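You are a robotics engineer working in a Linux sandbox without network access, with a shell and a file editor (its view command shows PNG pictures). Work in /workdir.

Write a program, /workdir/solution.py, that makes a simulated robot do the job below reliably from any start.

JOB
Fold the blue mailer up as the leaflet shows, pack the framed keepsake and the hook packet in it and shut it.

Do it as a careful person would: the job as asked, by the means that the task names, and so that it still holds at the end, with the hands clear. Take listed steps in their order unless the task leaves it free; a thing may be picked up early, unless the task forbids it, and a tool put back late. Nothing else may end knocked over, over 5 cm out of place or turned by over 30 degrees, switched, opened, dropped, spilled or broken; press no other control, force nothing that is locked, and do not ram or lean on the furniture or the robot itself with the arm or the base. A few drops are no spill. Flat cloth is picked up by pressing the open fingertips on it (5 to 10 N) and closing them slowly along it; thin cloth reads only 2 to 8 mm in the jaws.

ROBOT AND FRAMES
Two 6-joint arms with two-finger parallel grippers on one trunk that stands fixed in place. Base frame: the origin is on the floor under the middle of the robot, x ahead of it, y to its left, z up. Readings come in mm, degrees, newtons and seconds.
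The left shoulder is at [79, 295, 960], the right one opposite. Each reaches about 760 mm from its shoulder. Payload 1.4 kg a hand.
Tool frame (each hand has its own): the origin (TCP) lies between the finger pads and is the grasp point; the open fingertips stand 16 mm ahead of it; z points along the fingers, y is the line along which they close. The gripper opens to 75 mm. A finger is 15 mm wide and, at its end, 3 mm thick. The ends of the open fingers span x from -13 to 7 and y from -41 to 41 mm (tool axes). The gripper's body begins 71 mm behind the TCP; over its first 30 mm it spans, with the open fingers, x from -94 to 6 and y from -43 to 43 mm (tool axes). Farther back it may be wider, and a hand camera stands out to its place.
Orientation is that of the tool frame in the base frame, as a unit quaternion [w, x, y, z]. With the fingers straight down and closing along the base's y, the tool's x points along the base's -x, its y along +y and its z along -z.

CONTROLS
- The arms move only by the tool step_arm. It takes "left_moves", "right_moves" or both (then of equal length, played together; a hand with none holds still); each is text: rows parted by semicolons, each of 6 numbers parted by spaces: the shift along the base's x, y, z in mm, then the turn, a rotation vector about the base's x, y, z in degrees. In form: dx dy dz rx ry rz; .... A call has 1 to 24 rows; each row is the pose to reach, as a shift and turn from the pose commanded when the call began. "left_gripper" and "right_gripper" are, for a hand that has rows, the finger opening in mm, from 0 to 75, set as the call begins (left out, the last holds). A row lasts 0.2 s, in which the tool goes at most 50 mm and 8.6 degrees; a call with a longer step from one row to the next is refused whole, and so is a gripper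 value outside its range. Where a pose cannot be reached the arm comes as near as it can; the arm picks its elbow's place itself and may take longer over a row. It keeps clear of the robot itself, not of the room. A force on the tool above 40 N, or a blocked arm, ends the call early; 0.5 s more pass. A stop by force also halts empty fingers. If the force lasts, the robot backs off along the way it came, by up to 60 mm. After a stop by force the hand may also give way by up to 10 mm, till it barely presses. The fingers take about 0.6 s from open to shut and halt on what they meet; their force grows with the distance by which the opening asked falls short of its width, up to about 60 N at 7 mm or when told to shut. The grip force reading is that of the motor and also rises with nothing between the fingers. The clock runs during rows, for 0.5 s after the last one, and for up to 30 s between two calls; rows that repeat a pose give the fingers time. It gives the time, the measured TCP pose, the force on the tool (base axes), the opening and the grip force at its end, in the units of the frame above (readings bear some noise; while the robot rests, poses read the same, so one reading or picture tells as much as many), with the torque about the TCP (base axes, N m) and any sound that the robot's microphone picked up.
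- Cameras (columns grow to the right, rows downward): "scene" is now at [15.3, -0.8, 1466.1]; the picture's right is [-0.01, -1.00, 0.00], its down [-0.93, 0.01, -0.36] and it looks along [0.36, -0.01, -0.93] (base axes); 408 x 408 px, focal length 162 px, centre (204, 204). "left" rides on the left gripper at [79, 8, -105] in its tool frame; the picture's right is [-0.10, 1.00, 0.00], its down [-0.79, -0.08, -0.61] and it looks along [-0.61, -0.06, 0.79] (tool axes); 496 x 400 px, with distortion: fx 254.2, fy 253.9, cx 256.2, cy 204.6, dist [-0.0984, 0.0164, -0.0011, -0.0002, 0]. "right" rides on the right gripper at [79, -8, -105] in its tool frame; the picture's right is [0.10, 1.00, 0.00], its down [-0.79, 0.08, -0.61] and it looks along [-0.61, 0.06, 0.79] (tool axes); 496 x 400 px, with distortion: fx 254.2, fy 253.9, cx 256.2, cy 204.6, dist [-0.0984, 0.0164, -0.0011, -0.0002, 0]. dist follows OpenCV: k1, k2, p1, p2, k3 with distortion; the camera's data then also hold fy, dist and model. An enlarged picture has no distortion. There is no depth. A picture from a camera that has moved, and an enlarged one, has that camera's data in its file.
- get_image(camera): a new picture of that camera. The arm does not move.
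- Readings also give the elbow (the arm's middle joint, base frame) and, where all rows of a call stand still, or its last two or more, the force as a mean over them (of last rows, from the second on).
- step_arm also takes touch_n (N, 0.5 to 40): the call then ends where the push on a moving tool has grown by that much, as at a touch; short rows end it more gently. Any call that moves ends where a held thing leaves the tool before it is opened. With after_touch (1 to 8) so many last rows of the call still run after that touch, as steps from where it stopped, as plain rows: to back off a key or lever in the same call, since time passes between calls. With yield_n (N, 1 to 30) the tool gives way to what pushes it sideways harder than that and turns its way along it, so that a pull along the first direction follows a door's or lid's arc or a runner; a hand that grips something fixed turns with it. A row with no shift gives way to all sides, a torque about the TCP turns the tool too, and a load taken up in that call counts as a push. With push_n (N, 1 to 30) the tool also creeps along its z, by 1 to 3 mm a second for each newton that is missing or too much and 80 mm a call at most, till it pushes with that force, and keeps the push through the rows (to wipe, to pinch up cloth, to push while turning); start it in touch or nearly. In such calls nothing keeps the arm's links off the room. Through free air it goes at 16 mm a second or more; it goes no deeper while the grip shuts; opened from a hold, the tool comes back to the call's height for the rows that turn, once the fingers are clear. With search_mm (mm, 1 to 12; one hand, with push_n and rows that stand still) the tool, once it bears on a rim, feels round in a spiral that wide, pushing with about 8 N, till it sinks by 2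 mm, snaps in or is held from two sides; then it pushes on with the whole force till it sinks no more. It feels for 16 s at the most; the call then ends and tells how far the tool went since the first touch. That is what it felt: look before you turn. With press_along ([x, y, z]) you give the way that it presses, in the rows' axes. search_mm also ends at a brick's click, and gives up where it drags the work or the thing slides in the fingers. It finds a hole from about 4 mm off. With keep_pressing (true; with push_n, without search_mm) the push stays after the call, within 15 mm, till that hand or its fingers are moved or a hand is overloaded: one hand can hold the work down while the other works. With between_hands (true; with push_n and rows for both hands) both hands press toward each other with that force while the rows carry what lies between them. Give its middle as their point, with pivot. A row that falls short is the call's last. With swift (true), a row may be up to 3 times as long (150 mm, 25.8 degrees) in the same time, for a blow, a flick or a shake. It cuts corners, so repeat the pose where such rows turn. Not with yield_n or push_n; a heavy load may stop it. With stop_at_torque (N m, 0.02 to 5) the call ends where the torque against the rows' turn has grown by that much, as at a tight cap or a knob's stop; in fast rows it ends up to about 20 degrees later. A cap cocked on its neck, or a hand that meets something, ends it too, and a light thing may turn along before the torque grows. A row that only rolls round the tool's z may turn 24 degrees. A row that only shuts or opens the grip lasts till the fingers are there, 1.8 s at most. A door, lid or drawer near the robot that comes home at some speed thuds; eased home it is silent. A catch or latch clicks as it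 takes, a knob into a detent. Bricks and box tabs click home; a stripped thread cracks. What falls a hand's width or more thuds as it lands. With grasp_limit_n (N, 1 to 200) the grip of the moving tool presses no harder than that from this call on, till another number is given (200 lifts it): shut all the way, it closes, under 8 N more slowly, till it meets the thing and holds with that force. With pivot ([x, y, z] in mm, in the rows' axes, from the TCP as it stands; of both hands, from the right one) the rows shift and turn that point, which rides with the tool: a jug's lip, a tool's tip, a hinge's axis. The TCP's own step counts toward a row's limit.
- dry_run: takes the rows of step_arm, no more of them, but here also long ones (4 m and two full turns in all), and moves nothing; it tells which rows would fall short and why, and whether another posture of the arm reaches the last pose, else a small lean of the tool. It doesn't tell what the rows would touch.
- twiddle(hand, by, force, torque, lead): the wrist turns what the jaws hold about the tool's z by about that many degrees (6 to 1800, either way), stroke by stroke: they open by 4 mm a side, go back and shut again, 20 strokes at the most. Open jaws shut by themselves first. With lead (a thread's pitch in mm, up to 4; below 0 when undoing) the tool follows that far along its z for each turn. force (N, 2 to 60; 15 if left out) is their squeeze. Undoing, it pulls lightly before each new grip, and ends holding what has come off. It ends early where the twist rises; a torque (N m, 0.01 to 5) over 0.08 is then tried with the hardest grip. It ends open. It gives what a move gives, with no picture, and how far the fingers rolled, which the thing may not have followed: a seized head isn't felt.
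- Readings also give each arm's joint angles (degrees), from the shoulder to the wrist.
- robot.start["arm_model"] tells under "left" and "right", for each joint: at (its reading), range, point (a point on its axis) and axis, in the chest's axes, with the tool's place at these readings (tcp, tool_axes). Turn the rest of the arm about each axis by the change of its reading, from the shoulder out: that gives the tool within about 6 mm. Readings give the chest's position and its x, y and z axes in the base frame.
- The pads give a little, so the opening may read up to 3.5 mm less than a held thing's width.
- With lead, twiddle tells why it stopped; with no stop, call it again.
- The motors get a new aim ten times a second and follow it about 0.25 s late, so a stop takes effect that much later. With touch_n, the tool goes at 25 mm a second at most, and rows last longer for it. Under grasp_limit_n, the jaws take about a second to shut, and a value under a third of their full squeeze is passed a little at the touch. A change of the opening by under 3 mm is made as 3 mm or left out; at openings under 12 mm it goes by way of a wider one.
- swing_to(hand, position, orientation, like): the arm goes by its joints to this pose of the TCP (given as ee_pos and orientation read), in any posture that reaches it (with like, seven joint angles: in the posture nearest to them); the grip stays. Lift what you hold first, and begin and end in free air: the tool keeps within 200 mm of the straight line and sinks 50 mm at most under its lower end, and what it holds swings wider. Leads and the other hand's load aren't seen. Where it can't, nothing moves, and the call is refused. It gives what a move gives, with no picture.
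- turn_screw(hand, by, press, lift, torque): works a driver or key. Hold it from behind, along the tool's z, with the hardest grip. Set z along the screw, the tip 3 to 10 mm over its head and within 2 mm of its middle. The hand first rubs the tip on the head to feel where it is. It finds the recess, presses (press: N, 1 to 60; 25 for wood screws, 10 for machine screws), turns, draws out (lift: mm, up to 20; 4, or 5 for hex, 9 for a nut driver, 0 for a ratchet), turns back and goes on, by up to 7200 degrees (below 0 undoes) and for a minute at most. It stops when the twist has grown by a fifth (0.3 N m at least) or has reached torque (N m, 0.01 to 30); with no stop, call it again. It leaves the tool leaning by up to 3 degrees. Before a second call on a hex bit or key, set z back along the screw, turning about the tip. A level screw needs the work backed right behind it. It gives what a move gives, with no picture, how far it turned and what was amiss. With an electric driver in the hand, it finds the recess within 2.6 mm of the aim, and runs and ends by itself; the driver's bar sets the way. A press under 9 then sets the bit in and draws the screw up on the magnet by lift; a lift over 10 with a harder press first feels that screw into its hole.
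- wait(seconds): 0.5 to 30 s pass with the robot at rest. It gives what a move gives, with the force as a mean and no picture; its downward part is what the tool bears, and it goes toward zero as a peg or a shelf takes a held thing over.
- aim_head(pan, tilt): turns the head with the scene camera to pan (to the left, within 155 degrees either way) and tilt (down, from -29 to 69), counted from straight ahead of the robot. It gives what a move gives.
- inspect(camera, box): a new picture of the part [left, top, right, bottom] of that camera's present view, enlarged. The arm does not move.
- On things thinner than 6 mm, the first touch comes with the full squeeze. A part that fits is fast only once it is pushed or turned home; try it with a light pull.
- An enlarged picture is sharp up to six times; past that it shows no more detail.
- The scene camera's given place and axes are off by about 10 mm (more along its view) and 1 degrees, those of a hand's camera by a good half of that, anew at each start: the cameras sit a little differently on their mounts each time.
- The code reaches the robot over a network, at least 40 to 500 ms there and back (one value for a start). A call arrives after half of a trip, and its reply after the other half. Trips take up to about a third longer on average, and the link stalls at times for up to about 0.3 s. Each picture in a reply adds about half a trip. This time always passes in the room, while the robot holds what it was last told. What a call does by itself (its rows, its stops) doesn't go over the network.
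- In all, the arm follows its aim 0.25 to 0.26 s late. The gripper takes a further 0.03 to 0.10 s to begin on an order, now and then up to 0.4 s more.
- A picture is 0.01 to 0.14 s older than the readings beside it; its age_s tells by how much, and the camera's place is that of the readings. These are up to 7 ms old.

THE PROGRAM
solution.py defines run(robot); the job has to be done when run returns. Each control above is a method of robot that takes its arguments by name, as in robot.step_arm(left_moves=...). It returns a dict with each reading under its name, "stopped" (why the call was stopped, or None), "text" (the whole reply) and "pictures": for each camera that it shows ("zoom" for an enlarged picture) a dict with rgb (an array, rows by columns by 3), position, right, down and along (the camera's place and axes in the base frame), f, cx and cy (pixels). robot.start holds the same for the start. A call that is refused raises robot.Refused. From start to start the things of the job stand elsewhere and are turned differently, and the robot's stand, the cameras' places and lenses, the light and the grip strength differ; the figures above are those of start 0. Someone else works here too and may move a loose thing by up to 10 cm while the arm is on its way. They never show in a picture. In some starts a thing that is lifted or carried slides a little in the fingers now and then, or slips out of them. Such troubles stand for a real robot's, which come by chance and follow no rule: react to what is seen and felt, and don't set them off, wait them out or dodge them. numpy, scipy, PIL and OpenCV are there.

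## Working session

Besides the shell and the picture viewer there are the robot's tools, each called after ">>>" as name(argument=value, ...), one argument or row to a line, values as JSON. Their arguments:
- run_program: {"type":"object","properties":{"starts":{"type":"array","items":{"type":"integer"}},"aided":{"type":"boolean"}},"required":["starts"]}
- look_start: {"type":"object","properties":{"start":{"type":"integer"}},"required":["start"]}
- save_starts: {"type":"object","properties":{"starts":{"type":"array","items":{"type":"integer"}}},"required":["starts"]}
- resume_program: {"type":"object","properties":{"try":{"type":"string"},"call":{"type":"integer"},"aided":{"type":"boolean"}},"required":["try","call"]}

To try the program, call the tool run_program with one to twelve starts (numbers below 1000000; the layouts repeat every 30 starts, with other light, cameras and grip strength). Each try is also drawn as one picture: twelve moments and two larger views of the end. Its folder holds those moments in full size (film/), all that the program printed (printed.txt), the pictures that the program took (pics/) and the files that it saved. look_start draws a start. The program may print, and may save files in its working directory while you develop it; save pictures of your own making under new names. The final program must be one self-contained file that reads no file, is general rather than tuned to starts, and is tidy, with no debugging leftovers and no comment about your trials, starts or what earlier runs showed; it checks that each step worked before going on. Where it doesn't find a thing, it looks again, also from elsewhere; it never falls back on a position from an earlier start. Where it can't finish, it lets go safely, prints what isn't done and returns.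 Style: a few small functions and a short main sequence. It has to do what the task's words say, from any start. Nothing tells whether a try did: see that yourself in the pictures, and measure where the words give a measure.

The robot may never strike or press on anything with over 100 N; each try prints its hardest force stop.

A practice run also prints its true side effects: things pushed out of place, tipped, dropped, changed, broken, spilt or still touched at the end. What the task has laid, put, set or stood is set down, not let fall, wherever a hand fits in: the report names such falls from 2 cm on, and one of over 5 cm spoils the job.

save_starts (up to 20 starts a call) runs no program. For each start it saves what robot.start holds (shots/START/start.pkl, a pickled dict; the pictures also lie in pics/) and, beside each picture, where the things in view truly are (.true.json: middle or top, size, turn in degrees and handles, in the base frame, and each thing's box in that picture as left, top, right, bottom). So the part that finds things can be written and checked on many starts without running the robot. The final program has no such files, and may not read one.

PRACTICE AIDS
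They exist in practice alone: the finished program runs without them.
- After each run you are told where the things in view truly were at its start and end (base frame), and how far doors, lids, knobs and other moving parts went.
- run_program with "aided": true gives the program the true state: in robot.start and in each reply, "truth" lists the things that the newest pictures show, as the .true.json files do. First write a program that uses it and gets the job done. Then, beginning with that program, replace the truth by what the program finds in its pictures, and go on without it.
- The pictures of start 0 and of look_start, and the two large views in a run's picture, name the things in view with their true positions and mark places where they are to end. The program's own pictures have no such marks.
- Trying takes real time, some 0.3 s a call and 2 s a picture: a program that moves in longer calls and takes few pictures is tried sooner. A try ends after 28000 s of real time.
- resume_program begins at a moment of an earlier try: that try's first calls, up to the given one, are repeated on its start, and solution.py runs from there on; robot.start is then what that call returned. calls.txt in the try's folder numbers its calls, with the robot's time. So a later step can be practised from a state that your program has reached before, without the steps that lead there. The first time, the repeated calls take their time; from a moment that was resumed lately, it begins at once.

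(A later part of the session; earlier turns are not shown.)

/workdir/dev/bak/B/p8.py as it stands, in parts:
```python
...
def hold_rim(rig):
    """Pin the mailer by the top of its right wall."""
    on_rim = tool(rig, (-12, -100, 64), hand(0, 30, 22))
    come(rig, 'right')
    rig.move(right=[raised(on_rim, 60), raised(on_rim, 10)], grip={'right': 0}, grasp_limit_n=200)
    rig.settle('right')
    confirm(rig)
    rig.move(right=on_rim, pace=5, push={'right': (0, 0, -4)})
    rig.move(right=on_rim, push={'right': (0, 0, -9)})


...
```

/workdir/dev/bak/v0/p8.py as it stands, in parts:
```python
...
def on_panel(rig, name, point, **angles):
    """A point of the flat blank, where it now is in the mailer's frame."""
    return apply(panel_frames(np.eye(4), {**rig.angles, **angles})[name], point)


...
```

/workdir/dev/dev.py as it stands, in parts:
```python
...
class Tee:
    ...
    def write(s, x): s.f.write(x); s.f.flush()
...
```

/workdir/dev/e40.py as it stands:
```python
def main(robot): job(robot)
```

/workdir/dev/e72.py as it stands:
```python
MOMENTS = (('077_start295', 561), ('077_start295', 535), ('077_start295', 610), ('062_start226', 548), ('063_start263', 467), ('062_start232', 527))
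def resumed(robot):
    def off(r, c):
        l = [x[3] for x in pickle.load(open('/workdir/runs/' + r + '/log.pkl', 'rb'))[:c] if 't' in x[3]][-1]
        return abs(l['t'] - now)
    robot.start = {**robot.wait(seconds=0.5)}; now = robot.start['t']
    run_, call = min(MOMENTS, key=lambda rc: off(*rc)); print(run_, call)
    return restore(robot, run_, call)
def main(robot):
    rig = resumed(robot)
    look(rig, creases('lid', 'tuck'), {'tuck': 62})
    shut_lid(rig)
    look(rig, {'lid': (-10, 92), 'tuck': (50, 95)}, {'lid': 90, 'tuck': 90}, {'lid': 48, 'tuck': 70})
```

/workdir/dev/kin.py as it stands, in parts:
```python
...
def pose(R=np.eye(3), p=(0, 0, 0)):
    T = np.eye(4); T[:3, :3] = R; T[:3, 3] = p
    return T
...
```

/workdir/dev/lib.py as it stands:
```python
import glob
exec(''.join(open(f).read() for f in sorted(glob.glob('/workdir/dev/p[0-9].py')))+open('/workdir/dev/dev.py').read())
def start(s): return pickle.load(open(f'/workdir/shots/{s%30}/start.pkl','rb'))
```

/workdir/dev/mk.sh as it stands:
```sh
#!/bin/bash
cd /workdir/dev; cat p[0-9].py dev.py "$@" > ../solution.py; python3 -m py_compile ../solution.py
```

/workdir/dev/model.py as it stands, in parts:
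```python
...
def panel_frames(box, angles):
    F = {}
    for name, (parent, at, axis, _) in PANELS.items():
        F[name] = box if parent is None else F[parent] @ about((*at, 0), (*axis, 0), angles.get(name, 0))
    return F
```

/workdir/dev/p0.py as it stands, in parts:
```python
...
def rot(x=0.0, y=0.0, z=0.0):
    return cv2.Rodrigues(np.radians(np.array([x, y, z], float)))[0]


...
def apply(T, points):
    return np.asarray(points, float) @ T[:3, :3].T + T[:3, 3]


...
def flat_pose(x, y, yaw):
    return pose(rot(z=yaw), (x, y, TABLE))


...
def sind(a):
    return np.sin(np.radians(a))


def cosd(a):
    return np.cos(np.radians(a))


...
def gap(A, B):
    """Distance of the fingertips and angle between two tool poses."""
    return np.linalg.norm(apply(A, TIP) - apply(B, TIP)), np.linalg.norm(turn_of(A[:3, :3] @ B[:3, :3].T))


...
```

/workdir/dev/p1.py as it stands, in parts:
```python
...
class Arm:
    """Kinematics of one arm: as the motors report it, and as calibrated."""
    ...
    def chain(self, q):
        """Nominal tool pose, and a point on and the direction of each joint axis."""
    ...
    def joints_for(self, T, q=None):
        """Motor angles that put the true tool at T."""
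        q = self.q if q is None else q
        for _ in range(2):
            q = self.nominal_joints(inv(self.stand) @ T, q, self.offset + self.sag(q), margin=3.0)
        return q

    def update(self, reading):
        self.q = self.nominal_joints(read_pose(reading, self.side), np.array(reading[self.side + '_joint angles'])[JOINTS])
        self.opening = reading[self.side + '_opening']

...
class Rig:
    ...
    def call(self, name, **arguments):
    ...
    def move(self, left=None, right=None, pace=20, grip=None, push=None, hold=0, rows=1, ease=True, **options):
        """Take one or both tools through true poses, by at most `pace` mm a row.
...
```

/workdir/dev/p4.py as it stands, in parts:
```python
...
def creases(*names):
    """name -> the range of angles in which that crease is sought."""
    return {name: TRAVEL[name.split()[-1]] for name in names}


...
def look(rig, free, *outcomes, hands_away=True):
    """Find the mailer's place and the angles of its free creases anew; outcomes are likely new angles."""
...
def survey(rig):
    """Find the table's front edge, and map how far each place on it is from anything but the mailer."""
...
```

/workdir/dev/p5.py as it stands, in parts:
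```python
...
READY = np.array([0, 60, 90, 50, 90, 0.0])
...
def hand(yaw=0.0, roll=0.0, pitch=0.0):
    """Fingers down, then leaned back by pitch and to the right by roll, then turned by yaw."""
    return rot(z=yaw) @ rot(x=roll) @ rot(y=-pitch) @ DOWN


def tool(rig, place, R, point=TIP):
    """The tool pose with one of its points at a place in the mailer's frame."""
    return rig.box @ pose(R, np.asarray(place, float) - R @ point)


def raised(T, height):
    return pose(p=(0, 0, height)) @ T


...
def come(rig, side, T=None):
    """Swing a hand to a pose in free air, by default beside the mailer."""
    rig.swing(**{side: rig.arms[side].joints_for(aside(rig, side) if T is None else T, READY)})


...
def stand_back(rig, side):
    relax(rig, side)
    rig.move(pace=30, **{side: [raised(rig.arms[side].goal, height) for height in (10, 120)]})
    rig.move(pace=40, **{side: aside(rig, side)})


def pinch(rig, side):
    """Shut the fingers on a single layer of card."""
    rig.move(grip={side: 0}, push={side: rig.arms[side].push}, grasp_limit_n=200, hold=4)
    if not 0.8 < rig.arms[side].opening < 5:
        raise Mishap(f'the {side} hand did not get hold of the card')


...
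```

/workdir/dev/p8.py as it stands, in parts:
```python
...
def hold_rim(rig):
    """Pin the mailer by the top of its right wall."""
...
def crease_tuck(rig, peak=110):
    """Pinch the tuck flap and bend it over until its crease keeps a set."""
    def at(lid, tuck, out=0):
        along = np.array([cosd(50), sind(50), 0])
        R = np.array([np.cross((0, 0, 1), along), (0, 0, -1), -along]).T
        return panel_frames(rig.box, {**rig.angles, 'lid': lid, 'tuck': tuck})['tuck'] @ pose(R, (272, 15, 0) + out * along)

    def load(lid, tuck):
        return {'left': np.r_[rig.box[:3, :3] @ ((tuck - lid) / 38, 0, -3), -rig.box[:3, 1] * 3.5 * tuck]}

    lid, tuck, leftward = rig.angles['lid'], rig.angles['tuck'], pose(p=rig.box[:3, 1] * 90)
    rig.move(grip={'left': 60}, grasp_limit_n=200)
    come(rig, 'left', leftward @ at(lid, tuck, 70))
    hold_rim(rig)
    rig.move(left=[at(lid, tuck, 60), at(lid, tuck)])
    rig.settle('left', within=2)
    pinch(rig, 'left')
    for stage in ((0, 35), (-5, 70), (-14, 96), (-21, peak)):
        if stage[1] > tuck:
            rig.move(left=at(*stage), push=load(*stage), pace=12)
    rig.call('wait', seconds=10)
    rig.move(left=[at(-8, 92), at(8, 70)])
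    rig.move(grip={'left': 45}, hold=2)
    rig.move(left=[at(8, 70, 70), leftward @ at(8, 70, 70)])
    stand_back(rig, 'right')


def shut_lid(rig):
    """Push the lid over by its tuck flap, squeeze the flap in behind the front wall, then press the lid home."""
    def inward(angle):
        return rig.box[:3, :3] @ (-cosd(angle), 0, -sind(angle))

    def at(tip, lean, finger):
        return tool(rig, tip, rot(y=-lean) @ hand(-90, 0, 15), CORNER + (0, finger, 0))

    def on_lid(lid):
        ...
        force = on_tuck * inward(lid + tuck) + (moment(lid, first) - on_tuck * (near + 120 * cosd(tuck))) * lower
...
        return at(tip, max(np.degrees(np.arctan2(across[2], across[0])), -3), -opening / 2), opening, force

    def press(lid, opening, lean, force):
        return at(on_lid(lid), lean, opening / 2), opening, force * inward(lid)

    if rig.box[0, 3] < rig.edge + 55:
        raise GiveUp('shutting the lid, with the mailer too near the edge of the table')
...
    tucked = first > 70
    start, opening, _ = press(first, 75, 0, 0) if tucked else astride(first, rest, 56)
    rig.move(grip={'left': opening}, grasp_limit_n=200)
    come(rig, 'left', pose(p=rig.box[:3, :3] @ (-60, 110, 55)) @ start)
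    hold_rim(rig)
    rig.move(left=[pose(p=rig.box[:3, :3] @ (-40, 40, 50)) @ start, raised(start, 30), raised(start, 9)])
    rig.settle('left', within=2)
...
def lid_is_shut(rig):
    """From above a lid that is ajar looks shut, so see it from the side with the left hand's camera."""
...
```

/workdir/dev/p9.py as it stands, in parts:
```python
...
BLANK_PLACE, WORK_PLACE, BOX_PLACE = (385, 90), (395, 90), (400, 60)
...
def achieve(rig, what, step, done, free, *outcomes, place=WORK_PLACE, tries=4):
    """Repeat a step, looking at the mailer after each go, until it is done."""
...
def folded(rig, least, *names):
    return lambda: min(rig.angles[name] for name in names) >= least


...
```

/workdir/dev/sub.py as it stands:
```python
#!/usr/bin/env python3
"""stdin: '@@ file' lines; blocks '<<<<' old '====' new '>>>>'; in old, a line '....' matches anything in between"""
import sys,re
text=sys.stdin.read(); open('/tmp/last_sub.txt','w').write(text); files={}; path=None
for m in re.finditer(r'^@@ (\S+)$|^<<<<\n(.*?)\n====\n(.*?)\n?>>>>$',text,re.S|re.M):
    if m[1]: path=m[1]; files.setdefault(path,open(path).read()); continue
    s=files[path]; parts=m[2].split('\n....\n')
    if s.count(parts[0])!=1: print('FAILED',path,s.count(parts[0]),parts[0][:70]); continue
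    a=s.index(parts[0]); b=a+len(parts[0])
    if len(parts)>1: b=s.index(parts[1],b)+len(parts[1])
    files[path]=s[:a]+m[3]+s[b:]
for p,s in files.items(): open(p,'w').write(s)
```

```bash
cd /workdir/dev; ./sub.py <<'EOF'
@@ p8.py
<<<<
def crease_tuck(rig, peak=110):
    """Pinch the tuck flap and bend it over until its crease keeps a set."""
====
def crease_tuck(rig):
    """Pinch the tuck flap, stand the lid upright by it and bend it over until its crease keeps a set."""
>>>>
<<<<
    for stage in ((0, 35), (-5, 70), (-14, 96), (-21, peak)):
====
    if lid > 15:
        rig.move(left=[at(share * lid, tuck) for share in (0.8, 0.6, 0.4, 0.2)], pace=12)
    for stage in ((0, 35), (-5, 70), (-14, 96), (-21, 110)):
>>>>
@@ p9.py
<<<<
def close(rig):
    survey(rig)
====
def work_lid(rig):
    """A lid that has sprung half open has missed the box with its flap; then the flap has to be creased anew."""
    (crease_tuck if 38 < rig.angles['lid'] <= 70 else shut_lid)(rig)


def close(rig):
    survey(rig)
>>>>
<<<<
    achieve(rig, 'shutting the lid', shut_lid, lambda: lid_is_shut(rig), {'lid': (-10, 92), 'tuck': (50, 95)}, {'lid': 90, 'tuck': 90},
            {'lid': 48, 'tuck': 70}, place=None)
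====
    achieve(rig, 'shutting the lid', work_lid, lambda: lid_is_shut(rig), {'lid': (-10, 92), 'tuck': (40, 95)}, {'lid': 90, 'tuck': 90},
            {'lid': 52, 'tuck': 55}, {'lid': 15, 'tuck': 62}, place=None, tries=6)
>>>>
EOF
cat > e73.py <<'EOF'
def main(robot):
    rig = resumed(robot)
    look(rig, creases('lid', 'tuck'), {'tuck': 62})
    old = dict(globals()); exec(open('/workdir/dev/bak/B/p8.py').read().replace('(0, 0, -9)', '(0, 0, -6)'), old)
    old['shut_lid'](rig)
    args = ({'lid': (-10, 92), 'tuck': (40, 95)}, {'lid': 90, 'tuck': 90}, {'lid': 52, 'tuck': 55}, {'lid': 15, 'tuck': 62})
    look(rig, *args)
    achieve(rig, 'shutting the lid', work_lid, lambda: lid_is_shut(rig), *args, place=None, tries=4)
EOF
./mk.sh e72.py e73.py
cat > tools/rc.py <<'EOF'
exec(open('/workdir/dev/lib.py').read())
states,_=pickle.load(open('/workdir/runs/077_start295/states.pkl','rb'))
st,ad,_,true,things=pickle.loads(states[610])
a=Arm.__new__(Arm); a.__dict__.update(ad['left']); print(a.low,a.high)
for box in (flat_pose(400,60,0),flat_pose(415,85,-6),flat_pose(380,160,0)):
  for ang in (50,):
    def at(lid, tuck, out=0):
        along = np.array([cosd(ang), sind(ang), 0])
        R = np.array([np.cross((0, 0, 1), along), (0, 0, -1), -along]).T
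        return panel_frames(box, {**st['angles'], 'lid': lid, 'tuck': tuck})['tuck'] @ pose(R, (272, 15, 0) + out * along)
    L=pose(p=box[:3,1]*90)
    for nm,T in (('come',L@at(55,50,70)),('out',at(55,50,60)),('at',at(55,50)),('out70',at(55,70,60)),('at70',at(55,70)),('mid',at(25,50)),('end',at(-21,110)),('leave',at(8,70,70))):
        q=a.joints_for(T,READY); print(ang,nm,np.round(q),np.round(gap(a.true(q),T)),'wrist',np.round(a.chain(q)[1][3]),'elbow',np.round(a.chain(q)[1][2]),'cam',np.round(apply(T,(87,0,-115))))
EOF
python3 tools/rc.py
```

```text
[-148.  -88.    2.  -88.    2. -118.] [173. 118. 175.  88. 178. 118.]
50 come [ 68.  30. 172. -75. 165. -55.] [ 0. 65.] wrist [103. 192. 938.] elbow [ 117.  157. 1188.] cam [284. 363. 850.]
50 out [ 72.  26. 172. -85. 143. -72.] [ 0. 44.] wrist [ 96. 188. 946.] elbow [ 102.  171. 1198.] cam [290. 265. 852.]
50 at [ 54.  18. 172. -85. 103. -88.] [ 0. 32.] wrist [130. 204. 959.] elbow [ 121.  216. 1211.] cam [328. 219. 862.]
50 out70 [  1.  66. 119.  85.   5.  56.] [ 0. 45.] wrist [361. 292. 819.] elbow [ 321.  293. 1068.] cam [301. 265. 828.]
50 at70 [ 10.  60. 106.  85.   5.  72.] [ 0. 53.] wrist [419. 237. 866.] elbow [ 306.  257. 1091.] cam [333. 219. 850.]
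50 mid [ 34.  11. 167. -83.  72. -76.] [0. 0.] wrist [174. 223. 977.] elbow [ 117.  261. 1220.] cam [375. 219. 921.]
50 end [ 24.  28. 149. -85.  63. -86.] [0. 5.] wrist [257. 210. 953.] elbow [ 190.  241. 1194.] cam [468. 219. 915.]
50 leave [ 21.  -7. 172. -66.  57. -82.] [0. 4.] wrist [ 162.  261. 1002.] elbow [  47.  305. 1222.] cam [365. 273. 938.]
50 come [-30.  62. 135.  85.   5.  67.] [ 0. 10.] wrist [267. 419. 833.] elbow [ 279.  426. 1085.] cam [331. 398. 850.]
50 out [ -6.  58. 127.  85.   5.  77.] [ 0. 32.] wrist [341. 332. 850.] elbow [ 302.  327. 1100.] cam [327. 300. 852.]
50 at [  16.   24.  171.  -85.   38. -114.] [ 0. 27.] wrist [178. 267. 949.] elbow [ 183.  266. 1201.] cam [360. 251. 862.]
50 out70 [ -6.  66. 119.  85.   5.  58.] [ 0. 34.] wrist [357. 331. 819.] elbow [ 319.  327. 1068.] cam [338. 299. 828.]
50 at70 [  4.  60. 108.  85.   5.  73.] [ 0. 43.] wrist [416. 274. 865.] elbow [ 308.  282. 1092.] cam [365. 250. 850.]
50 mid [ 21.  11. 166. -79.  54. -80.] [0. 0.] wrist [195. 247. 978.] elbow [ 125.  274. 1219.] cam [407. 246. 921.]
50 end [ 17.  31. 145. -85.  49. -88.] [0. 4.] wrist [281. 231. 947.] elbow [ 208.  254. 1187.] cam [499. 236. 915.]
50 leave [  8.   3. 169. -76.  40. -85.] [0. 0.] wrist [185. 282. 988.] elbow [  95.  295. 1224.] cam [402. 300. 938.]
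50 come [ -29.  -45.  172.   21.   45. -115.] [ 0. 63.] wrist [ 117.  332. 1047.] elbow [ -85.  218. 1147.] cam [264. 463. 850.]
50 out [ 72.  22. 172. -54. 166. -43.] [ 0. 65.] wrist [ 96. 188. 953.] elbow [  96.  187. 1205.] cam [270. 365. 852.]
50 at [ 27. -30. 172. -15.  76. -97.] [ 1. 51.] wrist [ 136.  260. 1033.] elbow [ -41.  352. 1188.] cam [308. 319. 862.]
50 out70 [-26.  75. 136.  85.   5.  35.] [ 0. 22.] wrist [240. 388. 786.] elbow [ 307.  421. 1027.] cam [281. 365. 828.]
50 at70 [-11.  61. 127.  85.   5.  55.] [ 0. 34.] wrist [331. 352. 837.] elbow [ 307.  348. 1087.] cam [313. 319. 850.]
50 mid [  5. -13. 172. -48.  41. -90.] [0. 8.] wrist [ 163.  290. 1011.] elbow [  19.  304. 1217.] cam [355. 319. 921.]
50 end [  5.  22. 159. -85.  43. -91.] [0. 6.] wrist [234. 285. 960.] elbow [ 176.  290. 1206.] cam [448. 319. 915.]
50 leave [ -13.  -20.  172.  -36.   24. -103.] [0. 6.] wrist [ 155.  322. 1020.] elbow [  -9.  284. 1208.] cam [345. 373. 938.]
```

```bash
cd /workdir/dev; ./sub.py <<'EOF'
@@ p8.py
<<<<
    """Pinch the tuck flap, stand the lid upright by it and bend it over until its crease keeps a set."""
====
    """Pinch the tuck flap and bend it over until its crease keeps a set."""
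>>>>
<<<<
    if lid > 15:
        rig.move(left=[at(share * lid, tuck) for share in (0.8, 0.6, 0.4, 0.2)], pace=12)
====
>>>>
<<<<
def lid_is_shut(rig):
====
def reopen_lid(rig):
    """Push a half-open lid back past upright by the free edge of its flap."""
    def at(lid, before=0):
        edge = on_panel(rig, 'tuck', (296.5, 5, 0), lid=lid)
        return tool(rig, edge - (before, 0, 22), rot(y=-20) @ hand(-90, 0, 15))

    start = at(rig.angles['lid'], 24)
    rig.move(grip={'left': 0}, grasp_limit_n=200)
    come(rig, 'left', pose(p=rig.box[:3, :3] @ (0, 110, 70)) @ start)
    hold_rim(rig)
    rig.move(left=[raised(start, 60), start])
    rig.move(left=[at(lid) for lid in np.linspace(rig.angles['lid'], -32, 8)], pace=10, push={'left': rig.box[:3, 0] * 1.5})
    rig.call('wait', seconds=10)
    rig.move(left=[at(-10), at(20, 30), pose(p=rig.box[:3, 1] * 150) @ at(20, 30)])
    stand_back(rig, 'right')


def lid_is_shut(rig):
>>>>
@@ p9.py
<<<<
def work_lid(rig):
    """A lid that has sprung half open has missed the box with its flap; then the flap has to be creased anew."""
    (crease_tuck if 38 < rig.angles['lid'] <= 70 else shut_lid)(rig)
====
def tuck_and_shut(rig):
    """A lid that has sprung half open has missed the box with its flap; then it has to be begun again."""
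    if rig.angles['lid'] <= TUCKED:
        achieve(rig, 'opening the lid again', reopen_lid, lambda: rig.angles['lid'] < 28, {'lid': (-20, 70), 'tuck': (10, 80)},
                {'lid': 10, 'tuck': 40}, place=None)
        achieve(rig, 'creasing the tuck flap', crease_tuck, folded(rig, 50, 'tuck'), creases('lid', 'tuck'), {'tuck': 62}, place=BOX_PLACE)
    shut_lid(rig)
>>>>
<<<<
    achieve(rig, 'creasing the tuck flap', crease_tuck, folded(rig, 45, 'tuck'), creases('lid', 'tuck'), {'tuck': 62}, place=BOX_PLACE)
    achieve(rig, 'shutting the lid', work_lid, lambda: lid_is_shut(rig), {'lid': (-10, 92), 'tuck': (40, 95)}, {'lid': 90, 'tuck': 90},
            {'lid': 52, 'tuck': 55}, {'lid': 15, 'tuck': 62}, place=None, tries=6)
====
    achieve(rig, 'shutting the lid', tuck_and_shut, lambda: lid_is_shut(rig), {'lid': (-10, 92), 'tuck': (45, 95)}, {'lid': 90, 'tuck': 90},
            {'lid': 52, 'tuck': 55}, place=None)
>>>>
@@ p8.py
<<<<
    tucked = first > 70
====
    tucked = first > TUCKED
>>>>
<<<<
the lid's and the tuck flap's creases
====
the lid's and the tuck flap's creases
TUCKED = 70    # a lid stays down farther than this only with its flap in the box
>>>>
EOF
cat > e73.py <<'EOF'
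def main(robot):
    rig = resumed(robot)
    look(rig, creases('lid', 'tuck'), {'tuck': 62})
    old = dict(globals()); exec(open('/workdir/dev/bak/B/p8.py').read().replace('(0, 0, -9)', '(0, 0, -8)'), old)
    old['shut_lid'](rig)
    args = ({'lid': (-10, 92), 'tuck': (45, 95)}, {'lid': 90, 'tuck': 90}, {'lid': 52, 'tuck': 55})
    look(rig, *args)
    achieve(rig, 'shutting the lid', tuck_and_shut, lambda: lid_is_shut(rig), *args, place=None, tries=2)
EOF
./mk.sh e72.py e73.py; diff bak/B/p8.py p8.py
```

```text
194a195
> TUCKED = 70    # a lid stays down farther than this only with its flap in the box
234c235
<     rig.move(right=on_rim, push={'right': (0, 0, -9)})
---
>     rig.move(right=on_rim, rows=3, push={'right': (0, 0, -18)})
237c238
< def crease_tuck(rig, peak=110):
---
> def crease_tuck(rig):
254c255,256
<     for stage in ((0, 35), (-5, 70), (-14, 96), (-21, peak)):
---
> 
>     for stage in ((0, 35), (-5, 70), (-14, 96), (-21, 110)):
285c287
<         opening = opening or np.linalg.norm(across)
---
>         opening = opening or np.linalg.norm(across) + 3
293,294c295,296
<     rest, first, near, far = rig.angles['tuck'], rig.angles['lid'], 32, 36
<     tucked = first > 70
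---
>     rest, first, near, far = rig.angles['tuck'], rig.angles['lid'], 36, 40
>     tucked = first > TUCKED
303c305
<         squeezing = [astride(*stage) for stage in ((52, 98), (54, 107), (56, 115), (61, 116), (67, 116), (73, 114))]
---
>         squeezing = [astride(*stage) for stage in ((51, 102), (52, 110), (53, 117), (55, 119), (61, 119), (67, 118), (73, 115))]
310a313,329
> 
> 
> def reopen_lid(rig):
>     """Push a half-open lid back past upright by the free edge of its flap."""
>     def at(lid, before=0):
>         edge = on_panel(rig, 'tuck', (296.5, 5, 0), lid=lid)
>         return tool(rig, edge - (before, 0, 22), rot(y=-20) @ hand(-90, 0, 15))
> 
>     start = at(rig.angles['lid'], 24)
>     rig.move(grip={'left': 0}, grasp_limit_n=200)
>     come(rig, 'left', pose(p=rig.box[:3, :3] @ (0, 110, 70)) @ start)
>     hold_rim(rig)
>     rig.move(left=[raised(start, 60), start])
>     rig.move(left=[at(lid) for lid in np.linspace(rig.angles['lid'], -32, 8)], pace=10, push={'left': rig.box[:3, 0] * 1.5})
>     rig.call('wait', seconds=10)
>     rig.move(left=[at(-10), at(20, 30), pose(p=rig.box[:3, 1] * 150) @ at(20, 30)])
>     stand_back(rig, 'right')
```

>>> resume_program(
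  try="077_start295",
  call=561,
  aided=true,
)

```text
start 295: the program ran to its end; ended at 1677 s after 151 calls; force stops 0; side effects: none; picture: runs/081_start295/film.png
truly, at the start (base frame, mm): blue mailer middle [447.0, 157.0, 741.0], turned -83.0 degrees; framed keepsake middle [424.0, -161.0, 754.0], turned 90.0 degrees; blue mailer inside top [451.0, 157.0, 743.0], turned -83.0 degrees; hook packet middle [529.0, -169.0, 754.0], turned 81.0 degrees; blue mailer left inner wall middle [422.0, 356.0, 741.0], turned to 0.0 degrees (shut 90.0, open 0.0); blue mailer left front ear middle [341.0, 272.0, 741.0], turned to -0.0 degrees (shut 90.0, open 0.0); blue mailer left wall top middle [426.0, 323.0, 741.0], turned to 0.0 degrees (shut 90.0, open 0.0); blue mailer left outer wall middle [430.0, 290.0, 741.0], turned to 0.0 degrees (shut 90.0, open 0.0); blue mailer left back ear middle [521.0, 294.0, 741.0], turned to 0.0 degrees (shut 90.0, open 0.0); blue mailer front wall middle [356.0, 145.0, 741.0], turned to 0.0 degrees (shut 90.0, open 0.0); goods board middle [469.0, -165.0, 743.0], turned 86.0 degrees
truly, at the end (base frame, mm): blue mailer middle [411.0, 90.0, 741.0], turned -88.0 degrees; blue mailer left wall top middle [408.0, 190.0, 803.0], turned to 81.1 degrees (shut 90.0, open 0.0); blue mailer left outer wall middle [408.0, 194.0, 772.0], turned to 89.6 degrees (shut 90.0, open 0.0); blue mailer left inner wall middle [408.0, 187.0, 774.0], turned to 98.1 degrees (shut 90.0, open 0.0); blue mailer left lid wing middle [409.0, 180.0, 778.0], turned to 96.1 degrees (shut 90.0, open 0.0); goods board middle [469.0, -165.0, 743.0], turned 86.0 degrees; blue mailer front wall middle [350.0, 88.0, 772.0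], turned to 89.4 degrees (shut 90.0, open 0.0); blue mailer tuck flap middle [353.0, 89.0, 771.0], turned to 88.1 degrees (shut 90.0, open 0.0); blue mailer lid middle [412.0, 90.0, 800.0], turned to 91.5 degrees (shut 90.0, open 0.0)
truly, parts that move: blue mailer left inner wall turns from 90 (shut) to 0 (open) degrees: 0 at the start, 0 to 98.3 on the way, 98.1 at the end; blue mailer left front ear turns from 90 (shut) to 0 (open) degrees: -0 at the start, -0 to -0 on the way, -0 at the end; blue mailer left wall top turns from 90 (shut) to 0 (open) degrees: 0 at the start, 0 to 81.1 on the way, 81.1 at the end; blue mailer left outer wall turns from 90 (shut) to 0 (open) degrees: 0 at the start, 0 to 89.6 on the way, 89.6 at the end; blue mailer left back ear turns from 90 (shut) to 0 (open) degrees: 0 at the start, 0 to 0 on the way, 0 at the end; blue mailer front wall turns from 90 (shut) to 0 (open) degrees: 0 at the start, 0 to 91.3 on the way, 89.4 at the end; blue mailer left lid wing turns from 90 (shut) to 0 (open) degrees: 96.4 at the start, 96.1 to 96.4 on the way, 96.1 at the end; blue mailer tuck flap turns from 90 (shut) to 0 (open) degrees: 56.4 at the start, 33 to 110.1 on the way, 88.1 at the end
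```

```bash
cd /workdir/dev; cut -c1-190 ../runs/081_start295/out.txt; python3 tools/sl.py '081_*'
```

```text
077_start295 561
#563 look bad 0.012 at [402  83   1] moved [ 2.7  2.3 -0.8] err [ 2.5 -1.4  0.4] | L=3(+2) T=55(-1)
#563 look bad 0.035 at [402  83   1] moved [ 2.8  2.3 -0.9] err [ 2.6 -1.5  0.4] | L=12(+11) T=7(-49)
#595 held | d(17 2 -6) F=91 B=91 L=87 T=33 lfe=90? lbe=90? lo=90 lr=81 li=98 lw=96 rfe=90? rbe=90? ro=90 rr=82 ri=98 rw=95 | l [-63.4   7.4  63.2] e[-3.5  8.2  3.7] F[-4  0 21] o74 p[  1   0
#602 held | d(17 2 -6) L=55 T=45
#604 look bad 0.000 at [421  84  -6] moved [18.4  0.8 -7. ] err [ 1.9 -1.  -0.6] | L=57(+2) T=56(+10)
#608 look bad 0.000 at [417  81  -6] moved [-3.6 -3.6 -0.1] err [-1.7 -4.6 -0.7] | L=51(-3) T=56(+10)
== shutting the lid 610
== opening the lid again 610
#623 held | B=89 L=-29 T=43 | l [107.8   7.  193.8] e[4.3 2.  2.2] F[-9  3 -3] o0 p[2 0 0] | r [ -16.4 -104.6   57.9] e[-4.4 -4.6 -6.1] F[-3 -4 23] o0 p[  0   0 -18]
#629 look bad 0.007 at [422  85  -6] moved [ 1.6  0.7 -0. ] err [ 2.7 -1.5  0.4] | L=-4(+1?) T=44(-1?)
#629 look bad 0.007 at [422  85  -6] moved [1.6 0.7 0. ] err [ 2.6 -1.5  0.4] | L=-4(+1?) T=44(-1?)
position [422.2  84.8  -6.3] -> [396.  80.   0.] edge 288
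#635 pinch 2.5 | d(-4 3 3) L=-4 T=45? | l [-62.9  39.7  41.3] e[-0.7  0.5  0.4] F[-3  0 -1] o2
#640 look bad 0.010 at [401  87   3] moved [4.8 7.4 3.5] err [ 2.1 -0.8  0.1] | 
== creasing the tuck flap 640
#653 pinch 2.2 | d(-2 1 0) F=90 T=43 | l [ 58.7   2.6 200.1] e[2.  0.5 2.7] F[-4  3  0] o2
#657 held | d(0 2 0) L=-18 T=100 | l [ 87.4   3.9 173.8] e[ 2.8  1.8 -1. ] F[-5  0  4] o2 p[ 3  0 -3] | r [ -16.7 -102.6   59.6] e[-4.7 -2.6 -4.4] F[-3 -3 23] o0 p[  0   0 -18]
#666 look bad 0.006 at [403  89   3] moved [ 2.1  1.1 -0.4] err [ 2.1 -0.6 -0.3] | L=6(+0) T=59(+0)
#666 look bad 0.006 at [403  89   3] moved [ 2.1  1.1 -0.4] err [ 2.2 -0.6 -0.3] | L=6(+0) T=59(+0)
#697 held | d(0 2 -1) B=91 L=92 T=88 | l [-57.4   5.6  57.5] e[-1.5  6.4 -2.2] F[-2 -1 17] o75 p[  1   0 -13] | r [ -16.1 -102.4   59.3] e[-4.1 -2.4 -4.7] F[-3 -3 21] o0 p[  0   0 -18]
#704 held | d(0 2 -1) 
#706 look bad 0.000 at [405  90   2] moved [ 2.1  1.  -0.9] err [ 2.2 -0.6 -0.3] | L=90(-2) T=90(+2)
#709 look bad 0.000 at [404  87   2] moved [-1.  -3.1 -0.1] err [ 1.2 -3.7 -0.4] | L=89(-3)
real 616 s
081_start295 595 59/90(3) 63/88(8) 68/84(10) 71/80(16) 75/79(16) 83/56(16) 85/55(16) -> 87 33
081_start295 697 60/102(-1) 60/106(0) 65/109(0) 71/110(0) 75/109(0) 76/99(0) 81/97(0) -> 92 88
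```

```bash
cd /workdir/dev; python3 - <<'EOF'
s=open('p8.py').read()
s=s.replace("    pinch(rig, 'left')\n\n    for stage","    pinch(rig, 'left')\n    for stage").replace("rig.angles['lid'], -32, 8)","rig.angles['lid'], -26, 8)")
open('p8.py','w').write(s)
EOF
./mk.sh e40.py; sed -n '/^def crease_tuck/,/^def shut_lid/p' p8.py | sed -n 15,22p
```

```text
    rig.move(left=[at(lid, tuck, 60), at(lid, tuck)])
    rig.settle('left', within=2)
    pinch(rig, 'left')
    for stage in ((0, 35), (-5, 70), (-14, 96), (-21, 110)):
        if stage[1] > tuck:
            rig.move(left=at(*stage), push=load(*stage), pace=12)
    rig.call('wait', seconds=10)
    rig.move(left=[at(-8, 92), at(8, 70)])
```

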